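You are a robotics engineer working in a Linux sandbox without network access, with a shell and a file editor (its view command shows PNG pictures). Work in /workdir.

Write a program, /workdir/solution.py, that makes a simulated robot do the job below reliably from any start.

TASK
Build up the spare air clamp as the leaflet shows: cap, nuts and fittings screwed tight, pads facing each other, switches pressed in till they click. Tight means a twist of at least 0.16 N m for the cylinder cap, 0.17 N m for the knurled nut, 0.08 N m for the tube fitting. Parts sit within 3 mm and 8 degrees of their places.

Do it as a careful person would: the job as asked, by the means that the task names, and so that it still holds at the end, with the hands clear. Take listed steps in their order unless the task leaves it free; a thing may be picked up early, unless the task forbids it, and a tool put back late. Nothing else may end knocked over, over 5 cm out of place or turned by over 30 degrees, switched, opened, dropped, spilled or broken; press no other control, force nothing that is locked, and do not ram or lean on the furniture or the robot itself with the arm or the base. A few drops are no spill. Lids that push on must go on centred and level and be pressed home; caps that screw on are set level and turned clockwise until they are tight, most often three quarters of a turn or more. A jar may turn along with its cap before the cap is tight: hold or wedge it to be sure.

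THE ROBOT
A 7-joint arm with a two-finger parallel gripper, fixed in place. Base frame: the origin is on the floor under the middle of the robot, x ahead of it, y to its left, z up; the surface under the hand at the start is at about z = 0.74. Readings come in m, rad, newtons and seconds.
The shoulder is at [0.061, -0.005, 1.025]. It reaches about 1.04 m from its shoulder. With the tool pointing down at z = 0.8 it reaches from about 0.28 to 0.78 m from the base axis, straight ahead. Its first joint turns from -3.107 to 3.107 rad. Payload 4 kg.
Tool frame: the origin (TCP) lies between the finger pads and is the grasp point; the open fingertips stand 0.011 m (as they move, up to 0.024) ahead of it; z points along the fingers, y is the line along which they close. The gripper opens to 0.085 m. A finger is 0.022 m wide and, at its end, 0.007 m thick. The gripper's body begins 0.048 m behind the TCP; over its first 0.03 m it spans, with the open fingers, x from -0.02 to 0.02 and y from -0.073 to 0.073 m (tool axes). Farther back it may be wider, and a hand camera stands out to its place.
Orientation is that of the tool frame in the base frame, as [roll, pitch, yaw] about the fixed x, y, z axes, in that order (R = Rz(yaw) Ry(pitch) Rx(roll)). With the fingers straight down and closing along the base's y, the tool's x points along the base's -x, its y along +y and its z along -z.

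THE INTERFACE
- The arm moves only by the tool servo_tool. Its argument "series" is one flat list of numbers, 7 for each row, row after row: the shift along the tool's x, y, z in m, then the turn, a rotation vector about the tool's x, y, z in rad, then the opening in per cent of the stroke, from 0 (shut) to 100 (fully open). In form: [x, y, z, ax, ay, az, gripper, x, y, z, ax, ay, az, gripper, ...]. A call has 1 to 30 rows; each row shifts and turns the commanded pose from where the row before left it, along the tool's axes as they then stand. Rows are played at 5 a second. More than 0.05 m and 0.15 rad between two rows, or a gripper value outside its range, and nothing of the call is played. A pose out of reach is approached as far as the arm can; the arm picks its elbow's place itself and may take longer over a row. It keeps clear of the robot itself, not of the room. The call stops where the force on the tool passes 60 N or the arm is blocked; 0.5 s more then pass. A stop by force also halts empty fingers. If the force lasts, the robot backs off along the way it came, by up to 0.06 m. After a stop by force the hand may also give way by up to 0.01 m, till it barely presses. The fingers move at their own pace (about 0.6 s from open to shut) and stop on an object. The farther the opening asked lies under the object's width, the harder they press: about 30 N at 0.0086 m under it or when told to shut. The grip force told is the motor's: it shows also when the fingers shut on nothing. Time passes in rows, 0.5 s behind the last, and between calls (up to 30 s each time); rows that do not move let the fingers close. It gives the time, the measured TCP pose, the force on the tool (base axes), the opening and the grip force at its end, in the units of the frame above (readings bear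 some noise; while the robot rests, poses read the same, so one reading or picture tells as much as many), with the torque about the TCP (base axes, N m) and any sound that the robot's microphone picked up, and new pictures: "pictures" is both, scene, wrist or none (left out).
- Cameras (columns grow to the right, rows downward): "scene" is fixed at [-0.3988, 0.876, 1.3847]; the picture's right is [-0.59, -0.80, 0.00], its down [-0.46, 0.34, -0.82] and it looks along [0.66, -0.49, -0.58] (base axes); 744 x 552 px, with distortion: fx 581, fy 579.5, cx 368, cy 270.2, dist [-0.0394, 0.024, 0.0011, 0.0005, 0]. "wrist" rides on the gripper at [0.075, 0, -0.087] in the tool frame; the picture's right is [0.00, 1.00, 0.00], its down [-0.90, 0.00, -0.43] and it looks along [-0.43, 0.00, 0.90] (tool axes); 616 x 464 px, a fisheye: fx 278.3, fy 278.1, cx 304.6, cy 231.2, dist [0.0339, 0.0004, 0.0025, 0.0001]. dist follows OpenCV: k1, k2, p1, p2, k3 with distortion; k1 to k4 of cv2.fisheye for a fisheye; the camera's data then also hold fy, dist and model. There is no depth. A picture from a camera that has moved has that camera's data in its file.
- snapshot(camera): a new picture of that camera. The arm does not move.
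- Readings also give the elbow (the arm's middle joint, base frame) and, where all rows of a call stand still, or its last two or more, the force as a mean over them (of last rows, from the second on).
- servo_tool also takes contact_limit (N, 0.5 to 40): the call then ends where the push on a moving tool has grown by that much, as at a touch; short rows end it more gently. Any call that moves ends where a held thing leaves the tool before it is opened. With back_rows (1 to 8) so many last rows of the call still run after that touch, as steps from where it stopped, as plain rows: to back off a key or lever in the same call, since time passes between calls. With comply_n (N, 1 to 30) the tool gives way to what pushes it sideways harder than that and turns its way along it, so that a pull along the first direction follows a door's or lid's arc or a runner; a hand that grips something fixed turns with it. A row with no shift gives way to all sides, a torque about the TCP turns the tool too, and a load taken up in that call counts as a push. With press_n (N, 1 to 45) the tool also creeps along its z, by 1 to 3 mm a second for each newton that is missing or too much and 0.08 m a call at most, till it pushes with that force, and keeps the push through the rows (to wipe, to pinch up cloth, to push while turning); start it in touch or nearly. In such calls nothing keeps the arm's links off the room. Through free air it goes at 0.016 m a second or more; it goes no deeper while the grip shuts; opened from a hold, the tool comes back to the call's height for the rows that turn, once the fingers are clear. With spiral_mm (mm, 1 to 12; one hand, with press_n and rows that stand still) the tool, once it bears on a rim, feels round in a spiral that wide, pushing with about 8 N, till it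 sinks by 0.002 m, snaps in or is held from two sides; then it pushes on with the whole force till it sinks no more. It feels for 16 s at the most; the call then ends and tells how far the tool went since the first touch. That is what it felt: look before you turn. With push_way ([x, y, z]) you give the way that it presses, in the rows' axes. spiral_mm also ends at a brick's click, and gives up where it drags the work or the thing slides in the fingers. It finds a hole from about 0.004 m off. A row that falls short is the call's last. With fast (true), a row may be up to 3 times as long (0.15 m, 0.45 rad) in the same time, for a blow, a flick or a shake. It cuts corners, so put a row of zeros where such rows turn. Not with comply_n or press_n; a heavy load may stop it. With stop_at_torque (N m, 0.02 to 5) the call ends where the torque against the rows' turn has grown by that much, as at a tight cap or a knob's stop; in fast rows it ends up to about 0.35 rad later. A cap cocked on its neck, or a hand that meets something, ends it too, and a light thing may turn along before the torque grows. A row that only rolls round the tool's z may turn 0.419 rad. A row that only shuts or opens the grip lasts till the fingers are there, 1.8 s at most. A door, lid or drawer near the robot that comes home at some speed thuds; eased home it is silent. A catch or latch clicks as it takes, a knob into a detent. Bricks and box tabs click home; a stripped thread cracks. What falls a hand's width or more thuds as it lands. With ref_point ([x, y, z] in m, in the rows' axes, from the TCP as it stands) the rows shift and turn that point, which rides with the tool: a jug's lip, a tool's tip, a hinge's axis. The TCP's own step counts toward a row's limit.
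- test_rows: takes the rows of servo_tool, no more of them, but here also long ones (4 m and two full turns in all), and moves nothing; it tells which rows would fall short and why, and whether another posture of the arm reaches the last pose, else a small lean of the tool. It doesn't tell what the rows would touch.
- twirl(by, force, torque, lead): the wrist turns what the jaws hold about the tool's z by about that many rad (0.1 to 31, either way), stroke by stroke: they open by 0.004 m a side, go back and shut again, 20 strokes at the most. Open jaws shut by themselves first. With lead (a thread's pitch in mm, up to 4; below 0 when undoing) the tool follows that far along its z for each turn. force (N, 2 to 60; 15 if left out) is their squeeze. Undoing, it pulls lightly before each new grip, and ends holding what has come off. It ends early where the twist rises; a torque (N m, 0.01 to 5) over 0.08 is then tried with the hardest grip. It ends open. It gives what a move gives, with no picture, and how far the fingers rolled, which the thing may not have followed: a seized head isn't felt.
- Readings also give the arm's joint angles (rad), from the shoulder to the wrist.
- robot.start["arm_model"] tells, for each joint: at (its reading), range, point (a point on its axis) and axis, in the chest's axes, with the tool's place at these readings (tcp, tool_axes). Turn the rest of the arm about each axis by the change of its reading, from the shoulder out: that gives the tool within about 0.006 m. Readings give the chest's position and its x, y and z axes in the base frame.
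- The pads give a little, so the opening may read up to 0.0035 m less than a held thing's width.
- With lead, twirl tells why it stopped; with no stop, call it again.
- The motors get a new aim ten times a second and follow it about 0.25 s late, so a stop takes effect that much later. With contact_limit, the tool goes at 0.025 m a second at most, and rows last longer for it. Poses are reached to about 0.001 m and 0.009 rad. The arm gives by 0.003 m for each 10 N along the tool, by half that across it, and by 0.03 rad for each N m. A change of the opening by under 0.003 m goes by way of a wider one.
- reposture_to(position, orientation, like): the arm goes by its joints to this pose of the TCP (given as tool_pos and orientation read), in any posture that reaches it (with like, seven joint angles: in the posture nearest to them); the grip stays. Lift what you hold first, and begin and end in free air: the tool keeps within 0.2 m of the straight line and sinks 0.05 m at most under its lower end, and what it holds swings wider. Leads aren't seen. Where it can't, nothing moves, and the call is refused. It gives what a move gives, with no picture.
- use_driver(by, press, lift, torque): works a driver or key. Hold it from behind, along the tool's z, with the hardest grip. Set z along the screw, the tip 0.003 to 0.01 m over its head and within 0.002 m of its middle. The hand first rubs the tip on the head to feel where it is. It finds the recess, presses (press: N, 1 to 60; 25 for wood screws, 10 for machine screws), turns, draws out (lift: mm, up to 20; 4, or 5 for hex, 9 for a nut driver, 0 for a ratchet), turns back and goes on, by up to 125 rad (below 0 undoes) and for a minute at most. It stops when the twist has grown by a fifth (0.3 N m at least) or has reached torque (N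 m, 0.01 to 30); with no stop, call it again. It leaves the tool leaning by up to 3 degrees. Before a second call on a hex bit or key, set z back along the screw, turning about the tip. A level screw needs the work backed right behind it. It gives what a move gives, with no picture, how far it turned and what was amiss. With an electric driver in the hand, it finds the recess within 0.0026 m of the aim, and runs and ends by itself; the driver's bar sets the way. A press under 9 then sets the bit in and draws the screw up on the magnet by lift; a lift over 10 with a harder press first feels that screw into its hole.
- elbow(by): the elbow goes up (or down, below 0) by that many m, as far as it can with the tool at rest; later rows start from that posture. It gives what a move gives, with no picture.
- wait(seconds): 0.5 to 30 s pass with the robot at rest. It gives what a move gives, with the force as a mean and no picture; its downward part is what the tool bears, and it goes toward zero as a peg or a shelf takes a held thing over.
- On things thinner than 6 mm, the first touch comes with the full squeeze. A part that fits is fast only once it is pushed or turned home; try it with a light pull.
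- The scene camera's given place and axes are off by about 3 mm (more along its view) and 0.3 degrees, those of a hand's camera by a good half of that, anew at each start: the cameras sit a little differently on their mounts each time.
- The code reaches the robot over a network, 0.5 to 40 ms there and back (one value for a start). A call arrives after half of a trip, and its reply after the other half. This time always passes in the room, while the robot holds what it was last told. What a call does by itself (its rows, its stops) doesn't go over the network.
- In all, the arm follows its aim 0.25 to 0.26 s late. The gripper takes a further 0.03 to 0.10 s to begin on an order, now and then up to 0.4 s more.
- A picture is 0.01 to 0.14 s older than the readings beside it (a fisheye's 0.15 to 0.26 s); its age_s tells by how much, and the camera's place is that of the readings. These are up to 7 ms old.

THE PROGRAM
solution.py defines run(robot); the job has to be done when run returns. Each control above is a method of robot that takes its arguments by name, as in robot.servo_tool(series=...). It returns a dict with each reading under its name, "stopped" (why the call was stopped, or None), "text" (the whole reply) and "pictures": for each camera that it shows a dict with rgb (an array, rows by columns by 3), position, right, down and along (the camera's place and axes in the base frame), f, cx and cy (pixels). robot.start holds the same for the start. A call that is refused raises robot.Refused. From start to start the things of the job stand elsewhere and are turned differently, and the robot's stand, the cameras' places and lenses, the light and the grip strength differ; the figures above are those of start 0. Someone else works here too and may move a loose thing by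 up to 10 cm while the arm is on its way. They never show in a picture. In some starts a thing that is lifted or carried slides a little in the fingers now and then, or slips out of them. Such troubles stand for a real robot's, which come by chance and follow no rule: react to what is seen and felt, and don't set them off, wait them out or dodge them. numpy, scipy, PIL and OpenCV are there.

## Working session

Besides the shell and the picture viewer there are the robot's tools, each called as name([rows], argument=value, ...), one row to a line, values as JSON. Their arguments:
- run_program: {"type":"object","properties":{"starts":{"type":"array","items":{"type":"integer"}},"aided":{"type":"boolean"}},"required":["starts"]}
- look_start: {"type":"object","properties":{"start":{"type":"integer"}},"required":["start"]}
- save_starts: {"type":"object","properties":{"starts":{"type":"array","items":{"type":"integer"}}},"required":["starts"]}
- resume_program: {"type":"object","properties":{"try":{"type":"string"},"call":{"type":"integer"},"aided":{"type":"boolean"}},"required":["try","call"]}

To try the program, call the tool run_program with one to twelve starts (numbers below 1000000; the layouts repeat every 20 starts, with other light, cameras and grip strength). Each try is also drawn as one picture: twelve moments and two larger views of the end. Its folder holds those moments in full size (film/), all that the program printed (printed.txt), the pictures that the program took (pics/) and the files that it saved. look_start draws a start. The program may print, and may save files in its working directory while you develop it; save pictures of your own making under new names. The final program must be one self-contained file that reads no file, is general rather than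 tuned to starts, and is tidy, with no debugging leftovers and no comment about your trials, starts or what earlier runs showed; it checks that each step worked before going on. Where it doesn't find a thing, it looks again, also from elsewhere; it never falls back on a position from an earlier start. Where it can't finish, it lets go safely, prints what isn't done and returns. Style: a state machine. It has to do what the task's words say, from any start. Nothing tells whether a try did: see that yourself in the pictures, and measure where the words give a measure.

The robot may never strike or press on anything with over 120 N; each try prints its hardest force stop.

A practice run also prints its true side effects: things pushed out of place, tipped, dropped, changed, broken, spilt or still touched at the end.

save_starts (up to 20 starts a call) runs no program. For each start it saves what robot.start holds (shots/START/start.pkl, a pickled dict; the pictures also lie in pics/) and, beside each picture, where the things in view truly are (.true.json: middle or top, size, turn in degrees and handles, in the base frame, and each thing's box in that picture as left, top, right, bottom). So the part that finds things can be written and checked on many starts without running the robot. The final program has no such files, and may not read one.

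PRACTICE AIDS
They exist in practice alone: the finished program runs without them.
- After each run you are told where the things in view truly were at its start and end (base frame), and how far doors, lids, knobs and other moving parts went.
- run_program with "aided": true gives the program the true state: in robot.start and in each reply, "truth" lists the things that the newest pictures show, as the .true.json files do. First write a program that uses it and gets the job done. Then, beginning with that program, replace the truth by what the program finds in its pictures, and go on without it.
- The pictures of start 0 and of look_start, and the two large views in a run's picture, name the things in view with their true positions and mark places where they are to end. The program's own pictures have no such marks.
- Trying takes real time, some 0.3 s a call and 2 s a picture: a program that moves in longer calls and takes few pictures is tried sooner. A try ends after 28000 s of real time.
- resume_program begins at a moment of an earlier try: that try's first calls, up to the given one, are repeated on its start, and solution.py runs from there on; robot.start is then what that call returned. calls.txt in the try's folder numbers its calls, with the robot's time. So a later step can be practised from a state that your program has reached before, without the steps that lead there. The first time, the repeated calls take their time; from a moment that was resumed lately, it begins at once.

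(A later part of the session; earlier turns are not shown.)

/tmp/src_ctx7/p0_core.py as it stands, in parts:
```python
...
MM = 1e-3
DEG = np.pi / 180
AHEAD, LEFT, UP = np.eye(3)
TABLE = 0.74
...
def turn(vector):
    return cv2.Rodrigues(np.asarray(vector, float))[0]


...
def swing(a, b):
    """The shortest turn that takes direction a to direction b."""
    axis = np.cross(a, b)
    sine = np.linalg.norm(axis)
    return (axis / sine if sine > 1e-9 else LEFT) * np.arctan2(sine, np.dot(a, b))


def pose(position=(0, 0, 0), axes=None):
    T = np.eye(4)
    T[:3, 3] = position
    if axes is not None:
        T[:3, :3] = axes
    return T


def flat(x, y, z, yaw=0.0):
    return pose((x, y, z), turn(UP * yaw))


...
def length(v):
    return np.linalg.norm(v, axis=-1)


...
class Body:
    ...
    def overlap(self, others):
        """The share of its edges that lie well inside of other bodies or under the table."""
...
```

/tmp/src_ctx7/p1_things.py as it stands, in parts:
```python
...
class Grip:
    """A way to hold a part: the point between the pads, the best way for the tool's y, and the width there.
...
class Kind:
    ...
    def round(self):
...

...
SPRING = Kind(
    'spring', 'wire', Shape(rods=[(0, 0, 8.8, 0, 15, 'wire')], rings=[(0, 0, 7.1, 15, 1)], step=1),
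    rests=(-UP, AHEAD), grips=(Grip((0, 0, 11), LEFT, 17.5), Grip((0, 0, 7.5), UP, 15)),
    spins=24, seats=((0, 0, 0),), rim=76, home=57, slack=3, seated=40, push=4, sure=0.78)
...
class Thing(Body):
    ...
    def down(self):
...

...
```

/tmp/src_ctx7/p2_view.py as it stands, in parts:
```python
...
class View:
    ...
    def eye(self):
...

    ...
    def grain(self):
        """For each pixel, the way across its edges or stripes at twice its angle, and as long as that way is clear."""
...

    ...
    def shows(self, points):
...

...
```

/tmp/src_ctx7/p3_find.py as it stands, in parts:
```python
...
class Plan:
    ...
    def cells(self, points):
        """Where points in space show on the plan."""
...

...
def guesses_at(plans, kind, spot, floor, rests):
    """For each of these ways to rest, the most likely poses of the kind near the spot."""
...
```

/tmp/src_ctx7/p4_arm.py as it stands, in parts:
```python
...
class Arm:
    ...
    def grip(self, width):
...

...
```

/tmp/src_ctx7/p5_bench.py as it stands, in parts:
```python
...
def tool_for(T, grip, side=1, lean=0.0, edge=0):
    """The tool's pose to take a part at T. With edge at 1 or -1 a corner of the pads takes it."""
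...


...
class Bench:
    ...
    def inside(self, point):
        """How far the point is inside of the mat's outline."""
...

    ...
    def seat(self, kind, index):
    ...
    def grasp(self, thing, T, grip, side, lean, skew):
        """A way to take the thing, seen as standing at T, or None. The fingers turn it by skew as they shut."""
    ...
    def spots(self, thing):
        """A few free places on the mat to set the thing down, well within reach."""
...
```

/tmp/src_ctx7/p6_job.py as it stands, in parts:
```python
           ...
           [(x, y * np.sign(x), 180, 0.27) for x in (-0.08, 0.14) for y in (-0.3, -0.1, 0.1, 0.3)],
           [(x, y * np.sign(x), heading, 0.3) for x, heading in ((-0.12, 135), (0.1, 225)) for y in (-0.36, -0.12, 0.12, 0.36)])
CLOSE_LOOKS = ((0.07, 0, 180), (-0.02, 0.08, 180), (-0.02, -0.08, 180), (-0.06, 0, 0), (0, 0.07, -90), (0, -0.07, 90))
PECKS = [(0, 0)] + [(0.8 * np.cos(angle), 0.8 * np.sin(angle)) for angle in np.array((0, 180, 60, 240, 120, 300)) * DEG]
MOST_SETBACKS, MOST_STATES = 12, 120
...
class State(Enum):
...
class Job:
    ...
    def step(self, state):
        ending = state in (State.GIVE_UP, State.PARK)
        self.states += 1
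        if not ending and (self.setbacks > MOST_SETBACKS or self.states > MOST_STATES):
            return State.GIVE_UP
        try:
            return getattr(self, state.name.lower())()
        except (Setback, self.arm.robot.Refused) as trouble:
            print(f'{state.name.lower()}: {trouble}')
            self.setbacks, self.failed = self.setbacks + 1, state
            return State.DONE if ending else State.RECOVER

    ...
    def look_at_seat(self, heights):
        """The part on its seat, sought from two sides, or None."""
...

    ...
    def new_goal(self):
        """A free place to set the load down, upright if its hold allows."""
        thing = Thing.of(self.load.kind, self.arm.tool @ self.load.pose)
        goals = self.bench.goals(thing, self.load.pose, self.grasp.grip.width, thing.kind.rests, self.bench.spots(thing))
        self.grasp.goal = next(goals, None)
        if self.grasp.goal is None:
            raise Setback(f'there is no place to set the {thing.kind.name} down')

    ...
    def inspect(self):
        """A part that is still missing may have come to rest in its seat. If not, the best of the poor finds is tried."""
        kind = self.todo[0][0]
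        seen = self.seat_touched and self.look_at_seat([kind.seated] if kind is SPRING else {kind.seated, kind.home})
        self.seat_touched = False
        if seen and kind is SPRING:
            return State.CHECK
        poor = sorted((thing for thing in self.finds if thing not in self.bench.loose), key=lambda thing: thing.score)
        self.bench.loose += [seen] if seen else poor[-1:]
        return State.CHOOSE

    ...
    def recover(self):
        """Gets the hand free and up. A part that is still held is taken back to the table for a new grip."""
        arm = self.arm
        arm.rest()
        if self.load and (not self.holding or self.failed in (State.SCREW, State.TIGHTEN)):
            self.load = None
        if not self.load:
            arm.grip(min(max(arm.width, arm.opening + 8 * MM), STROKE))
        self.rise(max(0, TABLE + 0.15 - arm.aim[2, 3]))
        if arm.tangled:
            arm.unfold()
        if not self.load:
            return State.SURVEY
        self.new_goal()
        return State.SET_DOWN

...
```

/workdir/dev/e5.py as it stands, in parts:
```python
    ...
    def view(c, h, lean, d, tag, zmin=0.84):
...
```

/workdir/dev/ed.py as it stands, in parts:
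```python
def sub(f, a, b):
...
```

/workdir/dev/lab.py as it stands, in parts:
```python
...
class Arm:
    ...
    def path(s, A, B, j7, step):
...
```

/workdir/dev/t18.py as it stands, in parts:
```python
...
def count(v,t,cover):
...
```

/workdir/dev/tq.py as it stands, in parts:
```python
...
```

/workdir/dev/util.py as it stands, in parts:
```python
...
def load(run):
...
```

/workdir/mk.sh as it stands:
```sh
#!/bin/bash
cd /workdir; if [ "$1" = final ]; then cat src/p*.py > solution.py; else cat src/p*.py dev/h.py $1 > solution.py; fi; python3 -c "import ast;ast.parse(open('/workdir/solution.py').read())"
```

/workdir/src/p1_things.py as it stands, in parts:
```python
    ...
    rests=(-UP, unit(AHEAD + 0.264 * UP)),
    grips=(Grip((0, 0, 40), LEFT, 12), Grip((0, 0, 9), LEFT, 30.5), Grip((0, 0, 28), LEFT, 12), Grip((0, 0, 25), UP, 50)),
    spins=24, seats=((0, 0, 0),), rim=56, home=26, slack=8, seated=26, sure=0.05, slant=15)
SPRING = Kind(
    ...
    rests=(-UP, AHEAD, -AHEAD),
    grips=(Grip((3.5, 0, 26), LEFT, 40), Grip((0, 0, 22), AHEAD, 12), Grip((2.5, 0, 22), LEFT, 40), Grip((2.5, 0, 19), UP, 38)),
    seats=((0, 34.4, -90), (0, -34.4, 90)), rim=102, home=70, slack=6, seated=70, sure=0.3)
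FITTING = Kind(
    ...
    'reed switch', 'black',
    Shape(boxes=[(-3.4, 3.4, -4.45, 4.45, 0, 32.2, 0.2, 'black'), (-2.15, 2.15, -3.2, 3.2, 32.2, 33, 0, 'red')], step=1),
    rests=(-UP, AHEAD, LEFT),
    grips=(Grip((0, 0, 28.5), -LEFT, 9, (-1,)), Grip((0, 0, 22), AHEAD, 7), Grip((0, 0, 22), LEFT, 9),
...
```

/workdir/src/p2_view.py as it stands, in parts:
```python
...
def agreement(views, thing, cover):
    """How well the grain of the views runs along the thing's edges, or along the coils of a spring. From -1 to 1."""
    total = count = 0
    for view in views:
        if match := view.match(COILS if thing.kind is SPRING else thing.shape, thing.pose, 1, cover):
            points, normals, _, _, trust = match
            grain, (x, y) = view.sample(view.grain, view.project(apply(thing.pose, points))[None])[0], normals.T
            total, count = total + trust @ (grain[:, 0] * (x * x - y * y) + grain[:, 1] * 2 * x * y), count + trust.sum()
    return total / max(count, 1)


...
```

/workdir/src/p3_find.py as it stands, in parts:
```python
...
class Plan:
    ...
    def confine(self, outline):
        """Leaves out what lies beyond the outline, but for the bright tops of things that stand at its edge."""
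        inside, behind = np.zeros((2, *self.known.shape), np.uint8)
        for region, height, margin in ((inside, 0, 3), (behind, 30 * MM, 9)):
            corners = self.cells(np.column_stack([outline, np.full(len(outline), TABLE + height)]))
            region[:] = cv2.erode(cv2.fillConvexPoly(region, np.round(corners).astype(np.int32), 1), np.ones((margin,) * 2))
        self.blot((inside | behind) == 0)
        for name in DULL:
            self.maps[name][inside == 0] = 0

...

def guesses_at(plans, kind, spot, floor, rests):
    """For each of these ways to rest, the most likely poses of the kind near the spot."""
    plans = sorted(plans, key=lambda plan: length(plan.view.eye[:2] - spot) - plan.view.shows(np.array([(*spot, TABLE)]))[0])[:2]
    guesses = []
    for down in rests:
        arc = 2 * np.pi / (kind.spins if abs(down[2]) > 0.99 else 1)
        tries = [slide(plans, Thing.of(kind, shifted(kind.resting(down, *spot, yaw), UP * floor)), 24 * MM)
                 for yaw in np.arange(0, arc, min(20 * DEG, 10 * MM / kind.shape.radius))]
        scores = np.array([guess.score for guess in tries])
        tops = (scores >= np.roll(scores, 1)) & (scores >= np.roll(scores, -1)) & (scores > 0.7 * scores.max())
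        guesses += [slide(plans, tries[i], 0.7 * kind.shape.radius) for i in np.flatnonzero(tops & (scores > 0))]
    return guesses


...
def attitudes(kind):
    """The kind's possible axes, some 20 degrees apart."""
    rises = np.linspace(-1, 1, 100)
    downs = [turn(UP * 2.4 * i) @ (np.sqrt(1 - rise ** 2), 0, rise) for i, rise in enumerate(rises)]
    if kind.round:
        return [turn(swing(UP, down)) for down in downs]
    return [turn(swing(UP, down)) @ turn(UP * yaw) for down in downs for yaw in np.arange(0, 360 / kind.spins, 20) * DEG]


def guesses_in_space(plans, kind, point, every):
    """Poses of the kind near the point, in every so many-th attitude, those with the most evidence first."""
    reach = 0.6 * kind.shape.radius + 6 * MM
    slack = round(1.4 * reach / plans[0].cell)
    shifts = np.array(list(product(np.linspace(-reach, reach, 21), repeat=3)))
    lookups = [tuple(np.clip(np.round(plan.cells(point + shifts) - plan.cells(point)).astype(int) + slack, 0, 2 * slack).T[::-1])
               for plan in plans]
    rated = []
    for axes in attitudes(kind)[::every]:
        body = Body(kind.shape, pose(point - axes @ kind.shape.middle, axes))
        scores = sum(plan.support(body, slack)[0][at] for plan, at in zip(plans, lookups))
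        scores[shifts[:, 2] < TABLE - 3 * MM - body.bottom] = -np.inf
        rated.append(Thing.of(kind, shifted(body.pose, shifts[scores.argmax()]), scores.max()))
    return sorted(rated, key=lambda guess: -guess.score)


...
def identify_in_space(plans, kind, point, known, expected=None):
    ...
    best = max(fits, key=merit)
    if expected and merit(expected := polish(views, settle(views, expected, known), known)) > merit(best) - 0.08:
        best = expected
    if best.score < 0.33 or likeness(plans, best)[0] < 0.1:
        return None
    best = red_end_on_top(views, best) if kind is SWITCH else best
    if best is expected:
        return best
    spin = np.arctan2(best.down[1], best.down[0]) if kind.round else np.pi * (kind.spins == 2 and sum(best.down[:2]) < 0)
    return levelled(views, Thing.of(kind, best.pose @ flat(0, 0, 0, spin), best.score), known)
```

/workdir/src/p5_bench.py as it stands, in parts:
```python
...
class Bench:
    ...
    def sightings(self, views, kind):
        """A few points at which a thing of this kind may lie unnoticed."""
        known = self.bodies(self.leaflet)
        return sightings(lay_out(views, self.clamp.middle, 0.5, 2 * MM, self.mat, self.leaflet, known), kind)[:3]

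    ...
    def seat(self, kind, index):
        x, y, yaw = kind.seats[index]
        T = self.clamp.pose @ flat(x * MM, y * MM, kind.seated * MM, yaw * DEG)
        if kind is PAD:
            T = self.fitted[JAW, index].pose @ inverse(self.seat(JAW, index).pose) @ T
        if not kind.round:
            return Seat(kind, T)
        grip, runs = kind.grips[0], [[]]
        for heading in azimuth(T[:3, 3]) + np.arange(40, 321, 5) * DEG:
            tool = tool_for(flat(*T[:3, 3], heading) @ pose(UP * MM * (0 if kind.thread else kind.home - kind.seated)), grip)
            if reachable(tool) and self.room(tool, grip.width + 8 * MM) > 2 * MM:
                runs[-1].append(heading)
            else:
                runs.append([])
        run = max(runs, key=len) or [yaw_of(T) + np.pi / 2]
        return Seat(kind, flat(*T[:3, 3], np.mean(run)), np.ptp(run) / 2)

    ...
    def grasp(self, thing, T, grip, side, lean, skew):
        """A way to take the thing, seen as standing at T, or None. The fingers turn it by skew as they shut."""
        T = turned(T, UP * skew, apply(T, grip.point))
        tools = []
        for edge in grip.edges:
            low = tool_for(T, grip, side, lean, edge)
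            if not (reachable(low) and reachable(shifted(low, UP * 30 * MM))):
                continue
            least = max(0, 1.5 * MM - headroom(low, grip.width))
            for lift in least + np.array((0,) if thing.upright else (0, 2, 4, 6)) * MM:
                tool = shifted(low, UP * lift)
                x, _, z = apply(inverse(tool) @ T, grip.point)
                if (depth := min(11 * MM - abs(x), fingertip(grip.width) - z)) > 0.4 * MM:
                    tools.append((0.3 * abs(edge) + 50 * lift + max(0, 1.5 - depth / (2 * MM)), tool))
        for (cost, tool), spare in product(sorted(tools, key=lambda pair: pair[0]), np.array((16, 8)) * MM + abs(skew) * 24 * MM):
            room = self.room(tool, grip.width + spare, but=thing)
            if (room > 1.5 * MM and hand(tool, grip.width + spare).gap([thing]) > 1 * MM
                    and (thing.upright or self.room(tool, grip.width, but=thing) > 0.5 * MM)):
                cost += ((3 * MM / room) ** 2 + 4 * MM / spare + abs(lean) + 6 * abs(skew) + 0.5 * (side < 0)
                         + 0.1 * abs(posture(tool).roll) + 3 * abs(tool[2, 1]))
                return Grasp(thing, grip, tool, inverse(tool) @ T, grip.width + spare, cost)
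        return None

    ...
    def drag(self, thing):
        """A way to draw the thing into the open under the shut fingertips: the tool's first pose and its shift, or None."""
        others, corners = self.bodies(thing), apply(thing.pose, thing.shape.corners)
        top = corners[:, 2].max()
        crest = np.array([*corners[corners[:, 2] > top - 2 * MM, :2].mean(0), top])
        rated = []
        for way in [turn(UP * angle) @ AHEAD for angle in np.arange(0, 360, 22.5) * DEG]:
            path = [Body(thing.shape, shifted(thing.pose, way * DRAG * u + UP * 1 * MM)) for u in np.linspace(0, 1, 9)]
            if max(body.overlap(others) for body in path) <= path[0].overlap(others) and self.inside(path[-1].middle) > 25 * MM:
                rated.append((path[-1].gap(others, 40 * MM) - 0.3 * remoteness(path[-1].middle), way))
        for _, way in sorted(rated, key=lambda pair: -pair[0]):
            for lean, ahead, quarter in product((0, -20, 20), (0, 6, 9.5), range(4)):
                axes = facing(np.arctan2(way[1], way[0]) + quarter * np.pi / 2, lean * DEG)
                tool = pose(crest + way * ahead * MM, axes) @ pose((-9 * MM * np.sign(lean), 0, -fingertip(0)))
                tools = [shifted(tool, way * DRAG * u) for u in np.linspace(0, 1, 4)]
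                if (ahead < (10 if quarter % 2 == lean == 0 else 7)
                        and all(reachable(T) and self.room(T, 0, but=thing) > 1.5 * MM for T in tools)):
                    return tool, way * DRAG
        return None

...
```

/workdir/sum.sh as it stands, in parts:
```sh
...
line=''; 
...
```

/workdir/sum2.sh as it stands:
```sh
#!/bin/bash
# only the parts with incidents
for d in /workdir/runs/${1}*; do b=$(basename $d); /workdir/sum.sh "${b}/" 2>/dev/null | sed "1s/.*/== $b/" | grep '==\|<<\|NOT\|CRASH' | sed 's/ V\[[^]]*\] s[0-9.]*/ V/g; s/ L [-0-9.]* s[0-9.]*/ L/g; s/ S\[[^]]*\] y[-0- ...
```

```bash
cd /workdir; cat dev/ed.py; cat > /tmp/f1.py <<'EOF'
exec(open('/workdir/dev/ed.py').read())
P1,P2,P3,P4,P5,P6=[f'/workdir/src/{n}.py' for n in ('p1_things','p2_view','p3_find','p4_arm','p5_bench','p6_job')]
def s(f,a,b):
    t=open(f).read(); assert t.count(a)==1,(f,a,t.count(a)); open(f,'w').write(t.replace(a,b))
s(P1,"""Grip((0, 0, 9), LEFT, 30.5), Grip((0, 0, 28), LEFT, 12), Grip((0, 0, 25), UP, 50)),""","""Grip((0, 0, 9), LEFT, 30.5), Grip((0, 0, 28), LEFT, 12),
           Grip((0, 0, 25), UP, 50)),""")
s(P1,"""Grip((2.5, 0, 22), LEFT, 40), Grip((2.5, 0, 19), UP, 38)),""","""Grip((2.5, 0, 22), LEFT, 40),
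           Grip((2.5, 0, 19), UP, 38)),""")
s(P1,"""(-2.15, 2.15, -3.2, 3.2, 32.2, 33, 0, 'red')], step=1),""","""(-2.15, 2.15, -3.2, 3.2, 32.2, 33, 0, 'red')],
          step=1),""")
s(P2,"""            total, count = total + trust @ (grain[:, 0] * (x * x - y * y) + grain[:, 1] * 2 * x * y), count + trust.sum()
""","""            total += trust @ (grain[:, 0] * (x * x - y * y) + grain[:, 1] * 2 * x * y)
            count += trust.sum()
""")
s(P3,"""            region[:] = cv2.erode(cv2.fillConvexPoly(region, np.round(corners).astype(np.int32), 1), np.ones((margin,) * 2))
""","""            cv2.fillConvexPoly(region, np.round(corners).astype(np.int32), 1)
            region[:] = cv2.erode(region, np.ones((margin,) * 2))
""")
s(P3,"""def guesses_at(plans, kind, spot, floor, rests):
    \"\"\"For each of these ways to rest, the most likely poses of the kind near the spot.\"\"\"
    plans = sorted(plans, key=lambda plan: length(plan.view.eye[:2] - spot) - plan.view.shows(np.array([(*spot, TABLE)]))[0])[:2]
    guesses = []
""","""def guesses_at(plans, kind, spot, floor, rests):
    \"\"\"For each of these ways to rest, the most likely poses of the kind near the spot.\"\"\"
    ground = np.array([(*spot, TABLE)])
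    plans = sorted(plans, key=lambda plan: length(plan.view.eye[:2] - spot) - plan.view.shows(ground)[0])[:2]
    guesses = []
""")
s(P3,"""    return [turn(swing(UP, down)) @ turn(UP * yaw) for down in downs for yaw in np.arange(0, 360 / kind.spins, 20) * DEG]
""","""    yaws = np.arange(0, 360 / kind.spins, 20) * DEG
    return [turn(swing(UP, down)) @ turn(UP * yaw) for down in downs for yaw in yaws]
""")
s(P3,"""    lookups = [tuple(np.clip(np.round(plan.cells(point + shifts) - plan.cells(point)).astype(int) + slack, 0, 2 * slack).T[::-1])
               for plan in plans]
""","""    offsets = [np.round(plan.cells(point + shifts) - plan.cells(point)).astype(int) for plan in plans]
    lookups = [tuple(np.clip(offset + slack, 0, 2 * slack).T[::-1]) for offset in offsets]
""")
s(P3,"""    spin = np.arctan2(best.down[1], best.down[0]) if kind.round else np.pi * (kind.spins == 2 and sum(best.down[:2]) < 0)
""","""    x, y, _ = best.down
    spin = np.arctan2(y, x) if kind.round else np.pi * (kind.spins == 2 and x + y < 0)
""")
s(P3,"""* MM



# ---""","""* MM


# ---""")
s(P5,"""            tool = tool_for(flat(*T[:3, 3], heading) @ pose(UP * MM * (0 if kind.thread else kind.home - kind.seated)), grip)
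""","""            tool = tool_for(flat(*lowest, heading), grip)
""")
s(P5,"""        grip, runs = kind.grips[0], [[]]
""","""        grip, runs = kind.grips[0], [[]]
        lowest = T[:3, 3] + UP * (0 if kind.thread else kind.home - kind.seated) * MM
""")
s(P5,"""        for (cost, tool), spare in product(sorted(tools, key=lambda pair: pair[0]), np.array((16, 8)) * MM + abs(skew) * 24 * MM):
""","""        spares = (np.array((16, 8)) + 24 * abs(skew)) * MM
        for (cost, tool), spare in product(sorted(tools, key=lambda pair: pair[0]), spares):
""")
s(P5,"""        \"\"\"A way to draw the thing into the open under the shut fingertips: the tool's first pose and its shift, or None.\"\"\"
""","""        \"\"\"The tool's first pose and its shift to draw the thing into the open under the shut fingertips, or None.\"\"\"
""")
s(P5,"""            if max(body.overlap(others) for body in path) <= path[0].overlap(others) and self.inside(path[-1].middle) > 25 * MM:
""","""            free = max(body.overlap(others) for body in path) <= path[0].overlap(others)
            if free and self.inside(path[-1].middle) > 25 * MM:
""")
s(P5,"known), kind)[:3]","known), kind)[:4]")
s(P6,"""           [(x, y * np.sign(x), heading, 0.3) for x, heading in ((-0.12, 135), (0.1, 225)) for y in (-0.36, -0.12, 0.12, 0.36)])
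""","""           [(x, y * np.sign(x), heading, 0.3) for x, heading in ((-0.12, 135), (0.1, 225))
            for y in (-0.36, -0.12, 0.12, 0.36)])
""")
s(P6,"""        goals = self.bench.goals(thing, self.load.pose, self.grasp.grip.width, thing.kind.rests, self.bench.spots(thing))
""","""        spots = self.bench.spots(thing)
        goals = self.bench.goals(thing, self.load.pose, self.grasp.grip.width, thing.kind.rests, spots)
""")
s(P6,"""        seen = self.seat_touched and self.look_at_seat([kind.seated] if kind is SPRING else {kind.seated, kind.home})
""","""        heights = {kind.seated} if kind is SPRING else {kind.seated, kind.home}
        seen = self.seat_touched and self.look_at_seat(heights)
""")
s(P6,"except (Setback, self.arm.robot.Refused) as trouble:","except (Setback, self.arm.robot.Refused, ValueError, cv2.error) as trouble:")
s(P6,"""        if not self.load:
            return State.SURVEY
""","""        if not self.load:
            return State.SURVEY if self.bench else State.FIND_CLAMP
""")
EOF
python3 /tmp/f1.py; awk 'length>120 {print FILENAME": "FNR": "length}' src/p*.py; sed -n 244,250p src/p6_job.py
```

```text
def sub(f, a, b):
    f='/workdir/src/'+f; s=open(f).read(); assert s.count(a)==1, (f, a[:60], s.count(a)); open(f,'w').write(s.replace(a,b))
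def cut(f, a, b, new):
    """replace from the start of a up to (not including) b"""
    f='/workdir/src/'+f; s=open(f).read(); assert s.count(a)==1, (f, a[:60], s.count(a)); i=s.index(a); j=s.index(b,i+1) if b else len(s); open(f,'w').write(s[:i]+new+s[j:])
src/p6_job.py: 248: 122
                bench.loose += [thing] if thing.score > (0.4 if expected else 0.55) else []
        return State.INSPECT if self.lacking else State.CHOOSE

    def inspect(self):
        """A part that is still missing may have come to rest in its seat. If not, the best of the poor finds is tried."""
        kind = self.todo[0][0]
        heights = {kind.seated} if kind is SPRING else {kind.seated, kind.home}
```

```bash
cd /workdir; python3 - <<'EOF'
exec(open('/workdir/dev/ed.py').read())
sub('p6_job.py','"""A part that is still missing may have come to rest in its seat. If not, the best of the poor finds is tried."""','"""A part that is still missing may have come to rest in its seat. If not, the best poor find is tried."""')
EOF
./mk.sh
```

```text
(no output)
```

run_program(starts=[40,41,42,43,44,45,46,47,48,49,50,51], aided=false)

```text
start 40: the program ran to its end; ended at 1042 s after 489 calls; force stops 0; side effects: none; picture: runs/027_start40/film.png
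truly, at the start (base frame, m): brass piston middle [0.108, 0.402, 0.765], turned 49.0 degrees; piston spring middle [0.125, 0.657, 0.747], turned -126.0 degrees; clamp jaw middle [0.062, 0.737, 0.767], turned -23.0 degrees; grip pad middle [0.199, 0.758, 0.759], turned -67.0 degrees; clamp jaw middle [0.132, 0.79, 0.767], turned 158.0 degrees; grip pad middle [0.325, 0.649, 0.759], turned 155.0 degrees; cylinder cap middle [0.269, 0.688, 0.747], turned 157.0 degrees; knurled nut middle [0.366, 0.559, 0.747], turned -101.0 degrees; tube fitting middle [0.379, 0.469, 0.755], turned -9.0 degrees; reed switch middle [0.193, 0.401, 0.759], turned -45.0 degrees; knurled nut middle [0.395, 0.284, 0.747], turned 42.0 degrees; tube fitting middle [0.071, 0.533, 0.755], turned -111.0 degrees; reed switch middle [0.221, 0.373, 0.759], turned -45.0 degrees
truly, at the end (base frame, m): brass piston middle [0.242, 0.578, 0.791], turned 33.0 degrees; clamp jaw middle [0.199, 0.622, 0.815], turned 135.0 degrees; grip pad middle [0.267, 0.554, 0.829], turned -45.0 degrees; clamp jaw middle [0.287, 0.534, 0.815], turned -45.0 degrees; grip pad middle [0.218, 0.603, 0.829], turned 135.0 degrees; cylinder cap middle [0.243, 0.578, 0.795], turned -161.0 degrees; knurled nut middle [0.298, 0.523, 0.803], turned 155.0 degrees; tube fitting middle [0.221, 0.511, 0.778], turned -20.0 degrees; reed switch middle [0.257, 0.619, 0.783], turned -45.0 degrees; knurled nut middle [0.187, 0.633, 0.803], turned 105.0 degrees; tube fitting middle [0.176, 0.556, 0.778], turned -149.0 degrees; reed switch middle [0.284, 0.592, 0.783], turned -45.0 degrees; leaflet middle [0.428, 0.745, 0.873], turned -45.0 degrees; red plug middle [0.508, 0.295, 0.746], turned -45.0 degrees

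start 41: the program ran to its end; ended at 1146 s after 518 calls; force stops 0; side effects: none; picture: runs/027_start41/film.png
truly, at the start (base frame, m): brass piston middle [0.408, 0.317, 0.765], turned 167.0 degrees; piston spring middle [0.257, 0.55, 0.747], turned 90.0 degrees; clamp jaw middle [0.156, 0.628, 0.767], turned -158.0 degrees; grip pad middle [0.571, 0.401, 0.759], turned -148.0 degrees; clamp jaw middle [0.21, 0.811, 0.767], turned -79.0 degrees; grip pad middle [0.53, 0.493, 0.759], turned 107.0 degrees; cylinder cap middle [0.144, 0.73, 0.747], turned -52.0 degrees; knurled nut middle [0.267, 0.709, 0.747], turned 107.0 degrees; tube fitting middle [0.414, 0.424, 0.755], turned 36.0 degrees; reed switch middle [0.334, 0.401, 0.759], turned -45.0 degrees; knurled nut middle [0.258, 0.656, 0.747], turned 136.0 degrees; tube fitting middle [0.466, 0.468, 0.755], turned -6.0 degrees; reed switch middle [0.363, 0.373, 0.759], turned -45.0 degrees; red lead middle [0.59, 0.203, 0.743]; grey lead middle [0.656, 0.137, 0.743]; red plug middle [0.65, 0.295, 0.746], turned -45.0 degrees
truly, at the end (base frame, m): brass piston middle [0.384, 0.578, 0.791], turned -177.0 degrees; clamp jaw middle [0.34, 0.622, 0.815], turned 136.0 degrees; grip pad middle [0.409, 0.553, 0.829], turned -46.0 degrees; clamp jaw middle [0.428, 0.534, 0.815], turned -45.0 degrees; grip pad middle [0.36, 0.603, 0.829], turned 136.0 degrees; cylinder cap middle [0.384, 0.578, 0.795], turned -53.0 degrees; knurled nut middle [0.439, 0.523, 0.803], turned -33.0 degrees; tube fitting middle [0.317, 0.556, 0.778], turned -8.0 degrees; reed switch middle [0.398, 0.619, 0.784], turned -44.0 degrees; knurled nut middle [0.329, 0.633, 0.803], turned -51.0 degrees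; tube fitting middle [0.363, 0.511, 0.778], turned 67.0 degrees; reed switch middle [0.425, 0.592, 0.783], turned -45.0 degrees; leaflet middle [0.538, 0.767, 0.873], turned -43.0 degrees; red plug middle [0.65, 0.295, 0.746], turned -45.0 degrees

start 42: the program ran to its end; ended at 997 s after 473 calls; force stops 0; side effects: none; picture: runs/027_start42/film.png
truly, at the start (base frame, m): brass piston middle [0.305, 0.281, 0.765], turned -37.0 degrees; piston spring middle [0.525, 0.55, 0.747], turned 33.0 degrees; clamp jaw middle [0.57, 0.455, 0.767], turned -101.0 degrees; grip pad middle [0.368, 0.321, 0.759], turned -42.0 degrees; clamp jaw middle [0.415, 0.459, 0.767], turned 173.0 degrees; grip pad middle [0.719, 0.081, 0.759], turned 144.0 degrees; cylinder cap middle [0.33, 0.504, 0.747], turned -74.0 degrees; knurled nut middle [0.343, 0.052, 0.747], turned 7.0 degrees; tube fitting middle [0.441, 0.164, 0.755], turned 114.0 degrees; reed switch middle [0.37, 0.197, 0.759], turned -90.0 degrees; knurled nut middle [0.448, 0.082, 0.747], turned 162.0 degrees; tube fitting middle [0.476, 0.004, 0.755], turned -118.0 degrees; reed switch middle [0.37, 0.157, 0.759], turned -90.0 degrees; red plug middle [0.518, -0.101, 0.746], turned -90.0 degrees; red plug middle [0.518, -0.145, 0.746], turned -90.0 degrees; red lead middle [0.411, -0.123, 0.743]
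truly, at the end (base frame, m): brass piston middle [0.53, 0.287, 0.791], turned -50.0 degrees; clamp jaw middle [0.53, 0.225, 0.815], turned -91.0 degrees; grip pad middle [0.531, 0.322, 0.829], turned 90.0 degrees; clamp jaw middle [0.53, 0.349, 0.815], turned 90.0 degrees; grip pad middle [0.53, 0.253, 0.829], turned -90.0 degrees; cylinder cap middle [0.53, 0.287, 0.795], turned -98.0 degrees; knurled nut middle [0.53, 0.209, 0.803], turned 7.0 degrees; tube fitting middle [0.468, 0.255, 0.778], turned 75.0 degrees; reed switch middle [0.569, 0.268, 0.783], turned -89.0 degrees; knurled nut middle [0.53, 0.365, 0.803], turned -149.0 degrees; tube fitting middle [0.468, 0.319, 0.778], turned -112.0 degrees; reed switch middle [0.569, 0.306, 0.783], turned -88.0 degrees; leaflet middle [0.786, 0.355, 0.873], turned -91.0 degrees; red plug middle [0.518, -0.101, 0.746], turned -90.0 degrees

start 43: the program ran to its end; ended at 1045 s after 492 calls; force stops 0; side effects: none; picture: runs/027_start43/film.png
truly, at the start (base frame, m): brass piston middle [0.496, 0.513, 0.765], turned -119.0 degrees; piston spring middle [0.423, 0.165, 0.747], turned 13.0 degrees; clamp jaw middle [0.64, 0.276, 0.767], turned -106.0 degrees; grip pad middle [0.617, 0.474, 0.759], turned -41.0 degrees; clamp jaw middle [0.605, 0.561, 0.767], turned -122.0 degrees; grip pad middle [0.348, 0.069, 0.759], turned -118.0 degrees; cylinder cap middle [0.39, 0.553, 0.747], turned 8.0 degrees; knurled nut middle [0.479, 0.132, 0.747], turned 85.0 degrees; tube fitting middle [0.353, 0.384, 0.755], turned -141.0 degrees; reed switch middle [0.37, 0.247, 0.759], turned -90.0 degrees; knurled nut middle [0.531, 0.089, 0.747], turned 42.0 degrees; tube fitting middle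 [0.43, 0.397, 0.755], turned -41.0 degrees; reed switch middle [0.37, 0.207, 0.759], turned -90.0 degrees
truly, at the end (base frame, m): brass piston middle [0.53, 0.337, 0.791], turned -128.0 degrees; clamp jaw middle [0.53, 0.399, 0.815], turned 90.0 degrees; grip pad middle [0.53, 0.303, 0.829], turned -90.0 degrees; clamp jaw middle [0.53, 0.275, 0.815], turned -90.0 degrees; grip pad middle [0.53, 0.372, 0.829], turned 90.0 degrees; cylinder cap middle [0.53, 0.337, 0.795], turned -15.0 degrees; knurled nut middle [0.53, 0.415, 0.803], turned 139.0 degrees; tube fitting middle [0.468, 0.369, 0.778], turned 160.0 degrees; reed switch middle [0.569, 0.318, 0.783], turned -90.0 degrees; knurled nut middle [0.53, 0.259, 0.803], turned 93.0 degrees; tube fitting middle [0.468, 0.305, 0.778], turned -43.0 degrees; reed switch middle [0.569, 0.356, 0.782], turned -90.0 degrees; leaflet middle [0.789, 0.361, 0.873], turned -92.0 degrees; red plug middle [0.518, -0.051, 0.746], turned -90.0 degrees

start 44: the program ran to its end; ended at 966 s after 461 calls; force stops 0; side effects: none; picture: runs/027_start44/film.png
truly, at the start (base frame, m): brass piston middle [0.315, 0.363, 0.765], turned 175.0 degrees; piston spring middle [0.624, 0.331, 0.747], turned -3.0 degrees; clamp jaw middle [0.348, 0.505, 0.767], turned 24.0 degrees; grip pad middle [0.367, 0.342, 0.759], turned -45.0 degrees; clamp jaw middle [0.456, 0.572, 0.767], turned 32.0 degrees; grip pad middle [0.452, 0.161, 0.759], turned -105.0 degrees; cylinder cap middle [0.346, 0.624, 0.747], turned -161.0 degrees; knurled nut middle [0.636, 0.411, 0.747], turned 55.0 degrees; tube fitting middle [0.508, 0.235, 0.755], turned -165.0 degrees; reed switch middle [0.441, 0.224, 0.759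], turned -45.0 degrees; knurled nut middle [0.704, 0.282, 0.747], turned -177.0 degrees; tube fitting middle [0.617, 0.099, 0.755], turned -151.0 degrees; reed switch middle [0.469, 0.196, 0.759], turned -45.0 degrees; red lead middle [0.696, 0.026, 0.743]
truly, at the end (base frame, m): brass piston middle [0.49, 0.401, 0.791], turned 158.0 degrees; clamp jaw middle [0.534, 0.357, 0.815], turned -45.0 degrees; grip pad middle [0.465, 0.425, 0.829], turned 136.0 degrees; clamp jaw middle [0.446, 0.445, 0.815], turned 136.0 degrees; grip pad middle [0.515, 0.376, 0.829], turned -45.0 degrees; cylinder cap middle [0.49, 0.401, 0.795], turned -176.0 degrees; knurled nut middle [0.435, 0.456, 0.803], turned -52.0 degrees; tube fitting middle [0.469, 0.334, 0.778], turned -161.0 degrees; reed switch middle [0.504, 0.442, 0.783], turned -46.0 degrees; knurled nut middle [0.545, 0.346, 0.803], turned 78.0 degrees; tube fitting middle [0.424, 0.38, 0.778], turned -115.0 degrees; reed switch middle [0.531, 0.415, 0.783], turned -46.0 degrees; leaflet middle [0.651, 0.62, 0.873], turned -45.0 degrees; red plug middle [0.756, 0.118, 0.746], turned -45.0 degrees

start 45: the program ran to its end; ended at 1581 s after 724 calls; force stops 0; side effects: none; picture: runs/027_start45/film.png
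truly, at the start (base frame, m): brass piston middle [0.123, 0.556, 0.765], turned -44.0 degrees; piston spring middle [0.06, 0.571, 0.747], turned -154.0 degrees; clamp jaw middle [0.147, 0.731, 0.767], turned 135.0 degrees; grip pad middle [0.47, 0.464, 0.759], turned -156.0 degrees; clamp jaw middle [0.305, 0.739, 0.767], turned 84.0 degrees; grip pad middle [0.449, 0.43, 0.759], turned 44.0 degrees; cylinder cap middle [0.027, 0.697, 0.747], turned 92.0 degrees; knurled nut middle [0.363, 0.421, 0.747], turned 86.0 degrees; tube fitting middle [0.089, 0.638, 0.755], turned -116.0 degrees; reed switch middle [0.228, 0.436, 0.759], turned -45.0 degrees; knurled nut middle [0.38, 0.68, 0.747], turned -167.0 degrees; tube fitting middle [0.428, 0.381, 0.755], turned -102.0 degrees; reed switch middle [0.257, 0.408, 0.759], turned -45.0 degrees
truly, at the end (base frame, m): brass piston middle [0.278, 0.613, 0.791], turned -65.0 degrees; clamp jaw middle [0.234, 0.657, 0.815], turned 135.0 degrees; grip pad middle [0.302, 0.589, 0.829], turned -45.0 degrees; clamp jaw middle [0.321, 0.569, 0.815], turned -45.0 degrees; grip pad middle [0.254, 0.638, 0.829], turned 135.0 degrees; cylinder cap middle [0.278, 0.613, 0.795], turned 96.0 degrees; knurled nut middle [0.223, 0.668, 0.803], turned 140.0 degrees; tube fitting middle [0.257, 0.547, 0.778], turned -164.0 degrees; reed switch middle [0.292, 0.654, 0.783], turned -45.0 degrees; knurled nut middle [0.333, 0.558, 0.803], turned -161.0 degrees; tube fitting middle [0.211, 0.592, 0.778], turned -101.0 degrees; reed switch middle [0.319, 0.627, 0.783], turned -45.0 degrees; leaflet middle [0.461, 0.796, 0.873], turned -45.0 degrees; red plug middle [0.544, 0.33, 0.746], turned -45.0 degrees

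start 46: the program ran to its end; ended at 1299 s after 594 calls; force stops 0; side effects: none; picture: runs/027_start46/film.png
truly, at the start (base frame, m): brass piston middle [0.341, 0.335, 0.765], turned 153.0 degrees; piston spring middle [0.553, 0.42, 0.747], turned 172.0 degrees; clamp jaw middle [0.264, 0.355, 0.767], turned 44.0 degrees; grip pad middle [0.448, 0.455, 0.759], turned 153.0 degrees; clamp jaw middle [0.351, 0.467, 0.767], turned -81.0 degrees; grip pad middle [0.701, 0.215, 0.759], turned 103.0 degrees; cylinder cap middle [0.462, 0.686, 0.747], turned 173.0 degrees; knurled nut middle [0.562, 0.046, 0.747], turned 111.0 degrees; tube fitting middle [0.241, 0.485, 0.755], turned 77.0 degrees; reed switch middle [0.441, 0.153, 0.759], turned -45.0 degrees; knurled nut middle [0.615, 0.348, 0.747], turned 165.0 degrees; tube fitting middle [0.546, 0.171, 0.748], turned 9.0 degrees; reed switch middle [0.469, 0.125, 0.759], turned -45.0 degrees; red lead middle [0.696, -0.044, 0.743]; red plug middle [0.756, 0.047, 0.746], turned -45.0 degrees; grey lead middle [0.762, -0.111, 0.743]
truly, at the end (base frame, m): brass piston middle [0.491, 0.331, 0.791], turned 145.0 degrees; clamp jaw middle [0.446, 0.374, 0.815], turned 134.0 degrees; grip pad middle [0.514, 0.306, 0.829], turned -45.0 degrees; clamp jaw middle [0.533, 0.287, 0.815], turned -45.0 degrees; grip pad middle [0.465, 0.355, 0.829], turned 135.0 degrees; cylinder cap middle [0.49, 0.33, 0.795], turned 16.0 degrees; knurled nut middle [0.545, 0.275, 0.803], turned 39.0 degrees; tube fitting middle [0.469, 0.264, 0.778], turned 53.0 degrees; reed switch middle [0.504, 0.371, 0.783], turned -44.0 degrees; knurled nut middle [0.435, 0.385, 0.803], turned 65.0 degrees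; tube fitting middle [0.424, 0.309, 0.778], turned 118.0 degrees; reed switch middle [0.531, 0.344, 0.783], turned -45.0 degrees; leaflet middle [0.67, 0.497, 0.873], turned -44.0 degrees; red plug middle [0.756, 0.047, 0.746], turned -45.0 degrees

start 47: the program ran to its end; ended at 1143 s after 522 calls; force stops 0; side effects: none; picture: runs/027_start47/film.png
truly, at the start (base frame, m): brass piston middle [0.36, 0.458, 0.765], turned -140.0 degrees; piston spring middle [0.625, 0.471, 0.747], turned 155.0 degrees; clamp jaw middle [0.648, 0.283, 0.767], turned -113.0 degrees; grip pad middle [0.45, 0.0, 0.759], turned 154.0 degrees; clamp jaw middle [0.723, 0.5, 0.767], turned 152.0 degrees; grip pad middle [0.621, 0.418, 0.759], turned -23.0 degrees; cylinder cap middle [0.423, 0.378, 0.747], turned -79.0 degrees; knurled nut middle [0.58, 0.015, 0.747], turned 108.0 degrees; tube fitting middle [0.584, 0.155, 0.748], turned -170.0 degrees; reed switch middle [0.37, 0.197, 0.759], turned -90.0 degrees; knurled nut middle [0.414, 0.14, 0.747], turned -140.0 degrees; tube fitting middle [0.519, -0.013, 0.755], turned -161.0 degrees; reed switch middle [0.37, 0.157, 0.759], turned -90.0 degrees; red plug middle [0.518, -0.101, 0.746], turned -90.0 degrees; red plug middle [0.518, -0.145, 0.746], turned -90.0 degrees; red lead middle [0.411, -0.123, 0.743]
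truly, at the end (base frame, m): brass piston middle [0.53, 0.287, 0.791], turned -167.0 degrees; clamp jaw middle [0.53, 0.349, 0.815], turned 89.0 degrees; grip pad middle [0.529, 0.252, 0.829], turned -89.0 degrees; clamp jaw middle [0.53, 0.225, 0.815], turned -89.0 degrees; grip pad middle [0.529, 0.321, 0.829], turned 90.0 degrees; cylinder cap middle [0.53, 0.287, 0.795], turned -43.0 degrees; knurled nut middle [0.53, 0.365, 0.803], turned 166.0 degrees; tube fitting middle [0.468, 0.319, 0.778], turned 128.0 degrees; reed switch middle [0.569, 0.268, 0.783], turned -90.0 degrees; knurled nut middle [0.53, 0.209, 0.803], turned 89.0 degrees; tube fitting middle [0.468, 0.255, 0.778], turned -157.0 degrees; reed switch middle [0.569, 0.306, 0.783], turned -91.0 degrees; leaflet middle [0.799, 0.214, 0.873], turned -90.0 degrees; red plug middle [0.518, -0.101, 0.746], turned -90.0 degrees

start 48: the program ran to its end; ended at 1019 s after 477 calls; force stops 0; side effects: none; picture: runs/027_start48/film.png
truly, at the start (base frame, m): brass piston middle [0.611, 0.458, 0.765], turned -55.0 degrees; piston spring middle [0.222, 0.353, 0.747], turned -52.0 degrees; clamp jaw middle [0.407, 0.508, 0.767], turned 1.0 degrees; grip pad middle [0.671, 0.048, 0.759], turned 53.0 degrees; clamp jaw middle [0.324, 0.445, 0.767], turned -16.0 degrees; grip pad middle [0.64, 0.374, 0.759], turned -130.0 degrees; cylinder cap middle [0.492, 0.673, 0.747], turned -123.0 degrees; knurled nut middle [0.404, 0.299, 0.747], turned -176.0 degrees; tube fitting middle [0.701, 0.271, 0.755], turned -8.0 degrees; reed switch middle [0.511, 0.153, 0.759], turned -45.0 degrees; knurled nut middle [0.528, 0.074, 0.747], turned 28.0 degrees; tube fitting middle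 [0.75, 0.321, 0.755], turned 140.0 degrees; reed switch middle [0.54, 0.125, 0.759], turned -45.0 degrees; contact bridge middle [0.139, 0.575, 0.755], turned -45.0 degrees; contact bridge middle [0.168, 0.603, 0.755], turned -45.0 degrees; contact bridge middle [0.196, 0.631, 0.755], turned -45.0 degrees
truly, at the end (base frame, m): brass piston middle [0.56, 0.33, 0.791], turned -66.0 degrees; clamp jaw middle [0.516, 0.374, 0.815], turned 135.0 degrees; grip pad middle [0.536, 0.355, 0.829], turned 135.0 degrees; clamp jaw middle [0.605, 0.286, 0.815], turned -45.0 degrees; grip pad middle [0.585, 0.305, 0.829], turned -46.0 degrees; cylinder cap middle [0.561, 0.33, 0.795], turned -134.0 degrees; knurled nut middle [0.506, 0.385, 0.803], turned 67.0 degrees; tube fitting middle [0.494, 0.309, 0.778], turned 28.0 degrees; reed switch middle [0.575, 0.371, 0.783], turned -46.0 degrees; knurled nut middle [0.616, 0.275, 0.803], turned -88.0 degrees; tube fitting middle [0.54, 0.264, 0.778], turned 156.0 degrees; reed switch middle [0.602, 0.344, 0.783], turned -45.0 degrees; leaflet middle [0.748, 0.519, 0.873], turned -45.0 degrees; red plug middle [0.827, 0.047, 0.746], turned -45.0 degrees

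start 49: the program ran to its end; ended at 1070 s after 511 calls; force stops 0; side effects: none; picture: runs/027_start49/film.png
truly, at the start (base frame, m): brass piston middle [0.212, 0.451, 0.765], turned 92.0 degrees; piston spring middle [0.137, 0.742, 0.747], turned 92.0 degrees; clamp jaw middle [0.089, 0.622, 0.767], turned 140.0 degrees; grip pad middle [0.202, 0.562, 0.759], turned 55.0 degrees; clamp jaw middle [0.164, 0.682, 0.767], turned -174.0 degrees; grip pad middle [0.38, 0.367, 0.759], turned 94.0 degrees; cylinder cap middle [0.482, 0.514, 0.747], turned 56.0 degrees; knurled nut middle [0.184, 0.498, 0.747], turned -141.0 degrees; tube fitting middle [0.428, 0.45, 0.755], turned -39.0 degrees; reed switch middle [0.299, 0.436, 0.759], turned -45.0 degrees; knurled nut middle [0.561, 0.435, 0.747], turned -177.0 degrees; tube fitting middle [0.368, 0.742, 0.755], turned -67.0 degrees; reed switch middle [0.327, 0.408, 0.759], turned -45.0 degrees
truly, at the end (base frame, m): brass piston middle [0.348, 0.614, 0.791], turned 83.0 degrees; clamp jaw middle [0.305, 0.657, 0.815], turned 134.0 degrees; grip pad middle [0.324, 0.637, 0.829], turned 134.0 degrees; clamp jaw middle [0.392, 0.569, 0.815], turned -46.0 degrees; grip pad middle [0.373, 0.589, 0.829], turned -46.0 degrees; cylinder cap middle [0.349, 0.613, 0.795], turned 116.0 degrees; knurled nut middle [0.404, 0.558, 0.803], turned 100.0 degrees; tube fitting middle [0.282, 0.592, 0.778], turned -36.0 degrees; reed switch middle [0.39, 0.627, 0.783], turned -44.0 degrees; knurled nut middle [0.293, 0.668, 0.803], turned -115.0 degrees; tube fitting middle [0.327, 0.547, 0.778], turned 171.0 degrees; reed switch middle [0.363, 0.654, 0.783], turned -45.0 degrees; leaflet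 middle [0.532, 0.796, 0.873], turned -45.0 degrees; red plug middle [0.614, 0.33, 0.746], turned -45.0 degrees

start 50: the program ran to its end; ended at 1130 s after 562 calls; force stops 0; side effects: none; picture: runs/027_start50/film.png
truly, at the start (base frame, m): brass piston middle [0.356, 0.464, 0.765], turned 116.0 degrees; piston spring middle [0.361, 0.342, 0.747], turned -96.0 degrees; clamp jaw middle [0.419, 0.39, 0.767], turned -12.0 degrees; grip pad middle [0.421, -0.054, 0.759], turned 135.0 degrees; clamp jaw middle [0.649, 0.506, 0.767], turned -58.0 degrees; grip pad middle [0.668, -0.061, 0.759], turned 50.0 degrees; cylinder cap middle [0.539, 0.395, 0.747], turned 164.0 degrees; knurled nut middle [0.619, 0.171, 0.747], turned 97.0 degrees; tube fitting middle [0.413, 0.295, 0.755], turned -59.0 degrees; reed switch middle [0.37, 0.147, 0.759], turned -90.0 degrees; knurled nut middle [0.488, 0.021, 0.747], turned 16.0 degrees; tube fitting middle [0.65, 0.215, 0.755], turned -19.0 degrees; reed switch middle [0.37, 0.107, 0.759], turned -90.0 degrees
truly, at the end (base frame, m): brass piston middle [0.53, 0.237, 0.791], turned 83.0 degrees; clamp jaw middle [0.53, 0.299, 0.815], turned 90.0 degrees; grip pad middle [0.53, 0.203, 0.829], turned -90.0 degrees; clamp jaw middle [0.53, 0.175, 0.815], turned -90.0 degrees; grip pad middle [0.53, 0.271, 0.829], turned 90.0 degrees; cylinder cap middle [0.53, 0.237, 0.795], turned 148.0 degrees; knurled nut middle [0.53, 0.159, 0.803], turned -31.0 degrees; tube fitting middle [0.468, 0.205, 0.778], turned -83.0 degrees; reed switch middle [0.569, 0.218, 0.783], turned -89.0 degrees; knurled nut middle [0.53, 0.315, 0.803], turned 82.0 degrees; tube fitting middle [0.468, 0.269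, 0.778], turned -32.0 degrees; reed switch middle [0.569, 0.256, 0.783], turned -90.0 degrees; leaflet middle [0.789, 0.192, 0.873], turned -91.0 degrees; red plug middle [0.518, -0.151, 0.746], turned -90.0 degrees

start 51: the program ran to its end; ended at 1083 s after 512 calls; force stops 0; side effects: none; picture: runs/027_start51/film.png
truly, at the start (base frame, m): brass piston middle [0.063, 0.419, 0.765], turned 136.0 degrees; piston spring middle [0.35, 0.357, 0.747], turned 178.0 degrees; clamp jaw middle [0.364, 0.534, 0.767], turned -137.0 degrees; grip pad middle [0.336, 0.18, 0.759], turned 33.0 degrees; clamp jaw middle [0.083, 0.665, 0.767], turned -169.0 degrees; grip pad middle [0.468, 0.406, 0.759], turned 132.0 degrees; cylinder cap middle [0.186, 0.715, 0.747], turned -146.0 degrees; knurled nut middle [0.425, 0.288, 0.747], turned 73.0 degrees; tube fitting middle [0.269, 0.618, 0.755], turned 170.0 degrees; reed switch middle [0.228, 0.295, 0.759], turned -45.0 degrees; knurled nut middle [0.304, 0.297, 0.747], turned -23.0 degrees; tube fitting middle [0.19, 0.57, 0.755], turned 25.0 degrees; reed switch middle [0.257, 0.267, 0.759], turned -45.0 degrees
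truly, at the end (base frame, m): brass piston middle [0.278, 0.472, 0.791], turned 112.0 degrees; clamp jaw middle [0.321, 0.428, 0.815], turned -47.0 degrees; grip pad middle [0.302, 0.448, 0.829], turned -47.0 degrees; clamp jaw middle [0.234, 0.516, 0.815], turned 135.0 degrees; grip pad middle [0.254, 0.496, 0.829], turned 135.0 degrees; cylinder cap middle [0.278, 0.472, 0.795], turned -153.0 degrees; knurled nut middle [0.223, 0.527, 0.803], turned 137.0 degrees; tube fitting middle [0.211, 0.45, 0.778], turned 143.0 degrees; reed switch middle [0.319, 0.486, 0.783], turned -44.0 degrees; knurled nut middle [0.333, 0.416, 0.803], turned -160.0 degrees; tube fitting middle [0.257, 0.405, 0.778], turned -61.0 degrees; reed switch middle [0.292, 0.513, 0.783], turned -46.0 degrees; leaflet middle [0.49, 0.616, 0.873], turned -43.0 degrees; red plug middle [0.544, 0.189, 0.746], turned -45.0 degrees
```

```bash
cd /workdir; ./sum2.sh 027 400; for s in 40 41 42 43 44 45 46 47 48 49 50 51; do grep -v '^$' runs/027_start$s/printed.txt | tail -1; done; ls runs/027_start40 | grep -v snap; python3 dev/tq.py 027 "" 30 TIGHTEN | tail -40
```

```text
== 027_start40
None t1040: <<The air clamp is built up.>>
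== 027_start41
cylinder cap t116: V <<pick: the arm did not get there as planned>> R SV
None t1144: <<The air clamp is built up.>>
== 027_start42
None t995: <<The air clamp is built up.>>
== 027_start43
None t1043: <<The air clamp is built up.>>
== 027_start44
None t964: <<The air clamp is built up.>>
== 027_start45
spring t80: V <<pick: the fingers missed the spring>> R SV
cylinder cap t208: V <<align: the cylinder cap has left the fingers>> R SV
jaw t577: V L <<insert: the jaw does not slide in>> R SET_DOWN L
None t1578: <<The air clamp is built up.>>
== 027_start46
tube fitting t803: <<pick: the fingers missed the tube fitting>> R SV
None t1296: <<The air clamp is built up.>>
== 027_start47
None t1140: <<The air clamp is built up.>>
== 027_start48
None t1017: <<The air clamp is built up.>>
== 027_start49
tube fitting t823: V L <<insert: the tube fitting does not slide in>> R SET_DOWN L
None t1068: <<The air clamp is built up.>>
== 027_start50
tube fitting t775: V L <<insert: the tube fitting does not slide in>> R SET_DOWN L
None t1128: <<The air clamp is built up.>>
== 027_start51
jaw t231: V <<pick: the fingers missed the jaw>> R SV
None t1080: <<The air clamp is built up.>>
The air clamp is built up.
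The air clamp is built up.
The air clamp is built up.
The air clamp is built up.
The air clamp is built up.
The air clamp is built up.
The air clamp is built up.
The air clamp is built up.
The air clamp is built up.
The air clamp is built up.
The air clamp is built up.
The air clamp is built up.
calls.txt
film
film.png
pics
printed.txt
progress.txt
solution.py
    nut 14 z 83.7 4 9 2 10 1 5 -3 9 4 -3 6 14 4 3
    nut 14 z 83.3 3 13 4 11 -2 8 7 13 -1 8 -6 0 5 0
   ting 4 z 58.8 4 4 4 -8
   ting 8 z 58.8 -1 3 2 9 0 -5 -2 -9
027_start46 force 28.5
    cap 6 z 73.7 0 21 -1 2 -1 0
    nut 6 z 82.9 2 1 5 0 5 0
    nut 10 z 83.6 0 9 4 18 6 27 6 -2 8 -4
   ting 6 z 58.7 1 8 5 -13 3 -10
   ting 6 z 58.2 1 10 0 0 2 -3
027_start47 force 33.7
    cap 4 z 74. -3 -21 4 -13
    nut 12 z 84.2 1 2 6 -5 4 28 13 23 5 5 24 -6
    nut 6 z 83.2 -1 7 4 -10 -7 -16
   ting 4 z 59.1 -1 -9 1 -16
   ting 6 z 59.8 -1 16 0 -7 -1 -13
027_start48 force 27.9
    cap 4 z 73.9 0 -23 10 4
    nut 10 z 83. 2 9 1 26 5 -2 2 29 -1 -6
    nut 14 z 84. 2 7 4 15 5 15 4 19 12 3 7 -2 6 -2
   ting 6 z 58.7 -2 8 0 -8 -4 -7
   ting 6 z 58.3 1 12 0 -8 0 -11
027_start49 force 30.9
    cap 4 z 74.3 -1 -31 -2 -21
    nut 8 z 83.6 2 9 0 5 5 26 8 -8
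    nut 6 z 83.8 1 15 6 -3 9 -3
   ting 4 z 59. 2 -5 4 -10
   ting 4 z 58.6 0 -12 -1 -10
027_start50 force 24.5
    cap 6 z 74.5 3 8 -9 -6 -3 -2
    nut 12 z 83.5 2 6 3 6 12 20 11 18 7 3 4 -4
    nut 12 z 83.4 -2 12 4 14 6 12 5 3 -6 12 7 -6
   ting 4 z 58.8 2 -7 -3 -9
   ting 10 z 58.9 3 10 7 7 10 8 4 -10 0 -10
027_start51 force 43.8
    cap 4 z 73.8 0 -27 -3 -24
    nut 6 z 83. 1 2 1 -22 4 -19
    nut 6 z 83.3 2 5 4 -14 10 -31
   ting 4 z 58.7 0 2 5 -12
   ting 6 z 59.1 -2 13 7 -13 5 -16
```

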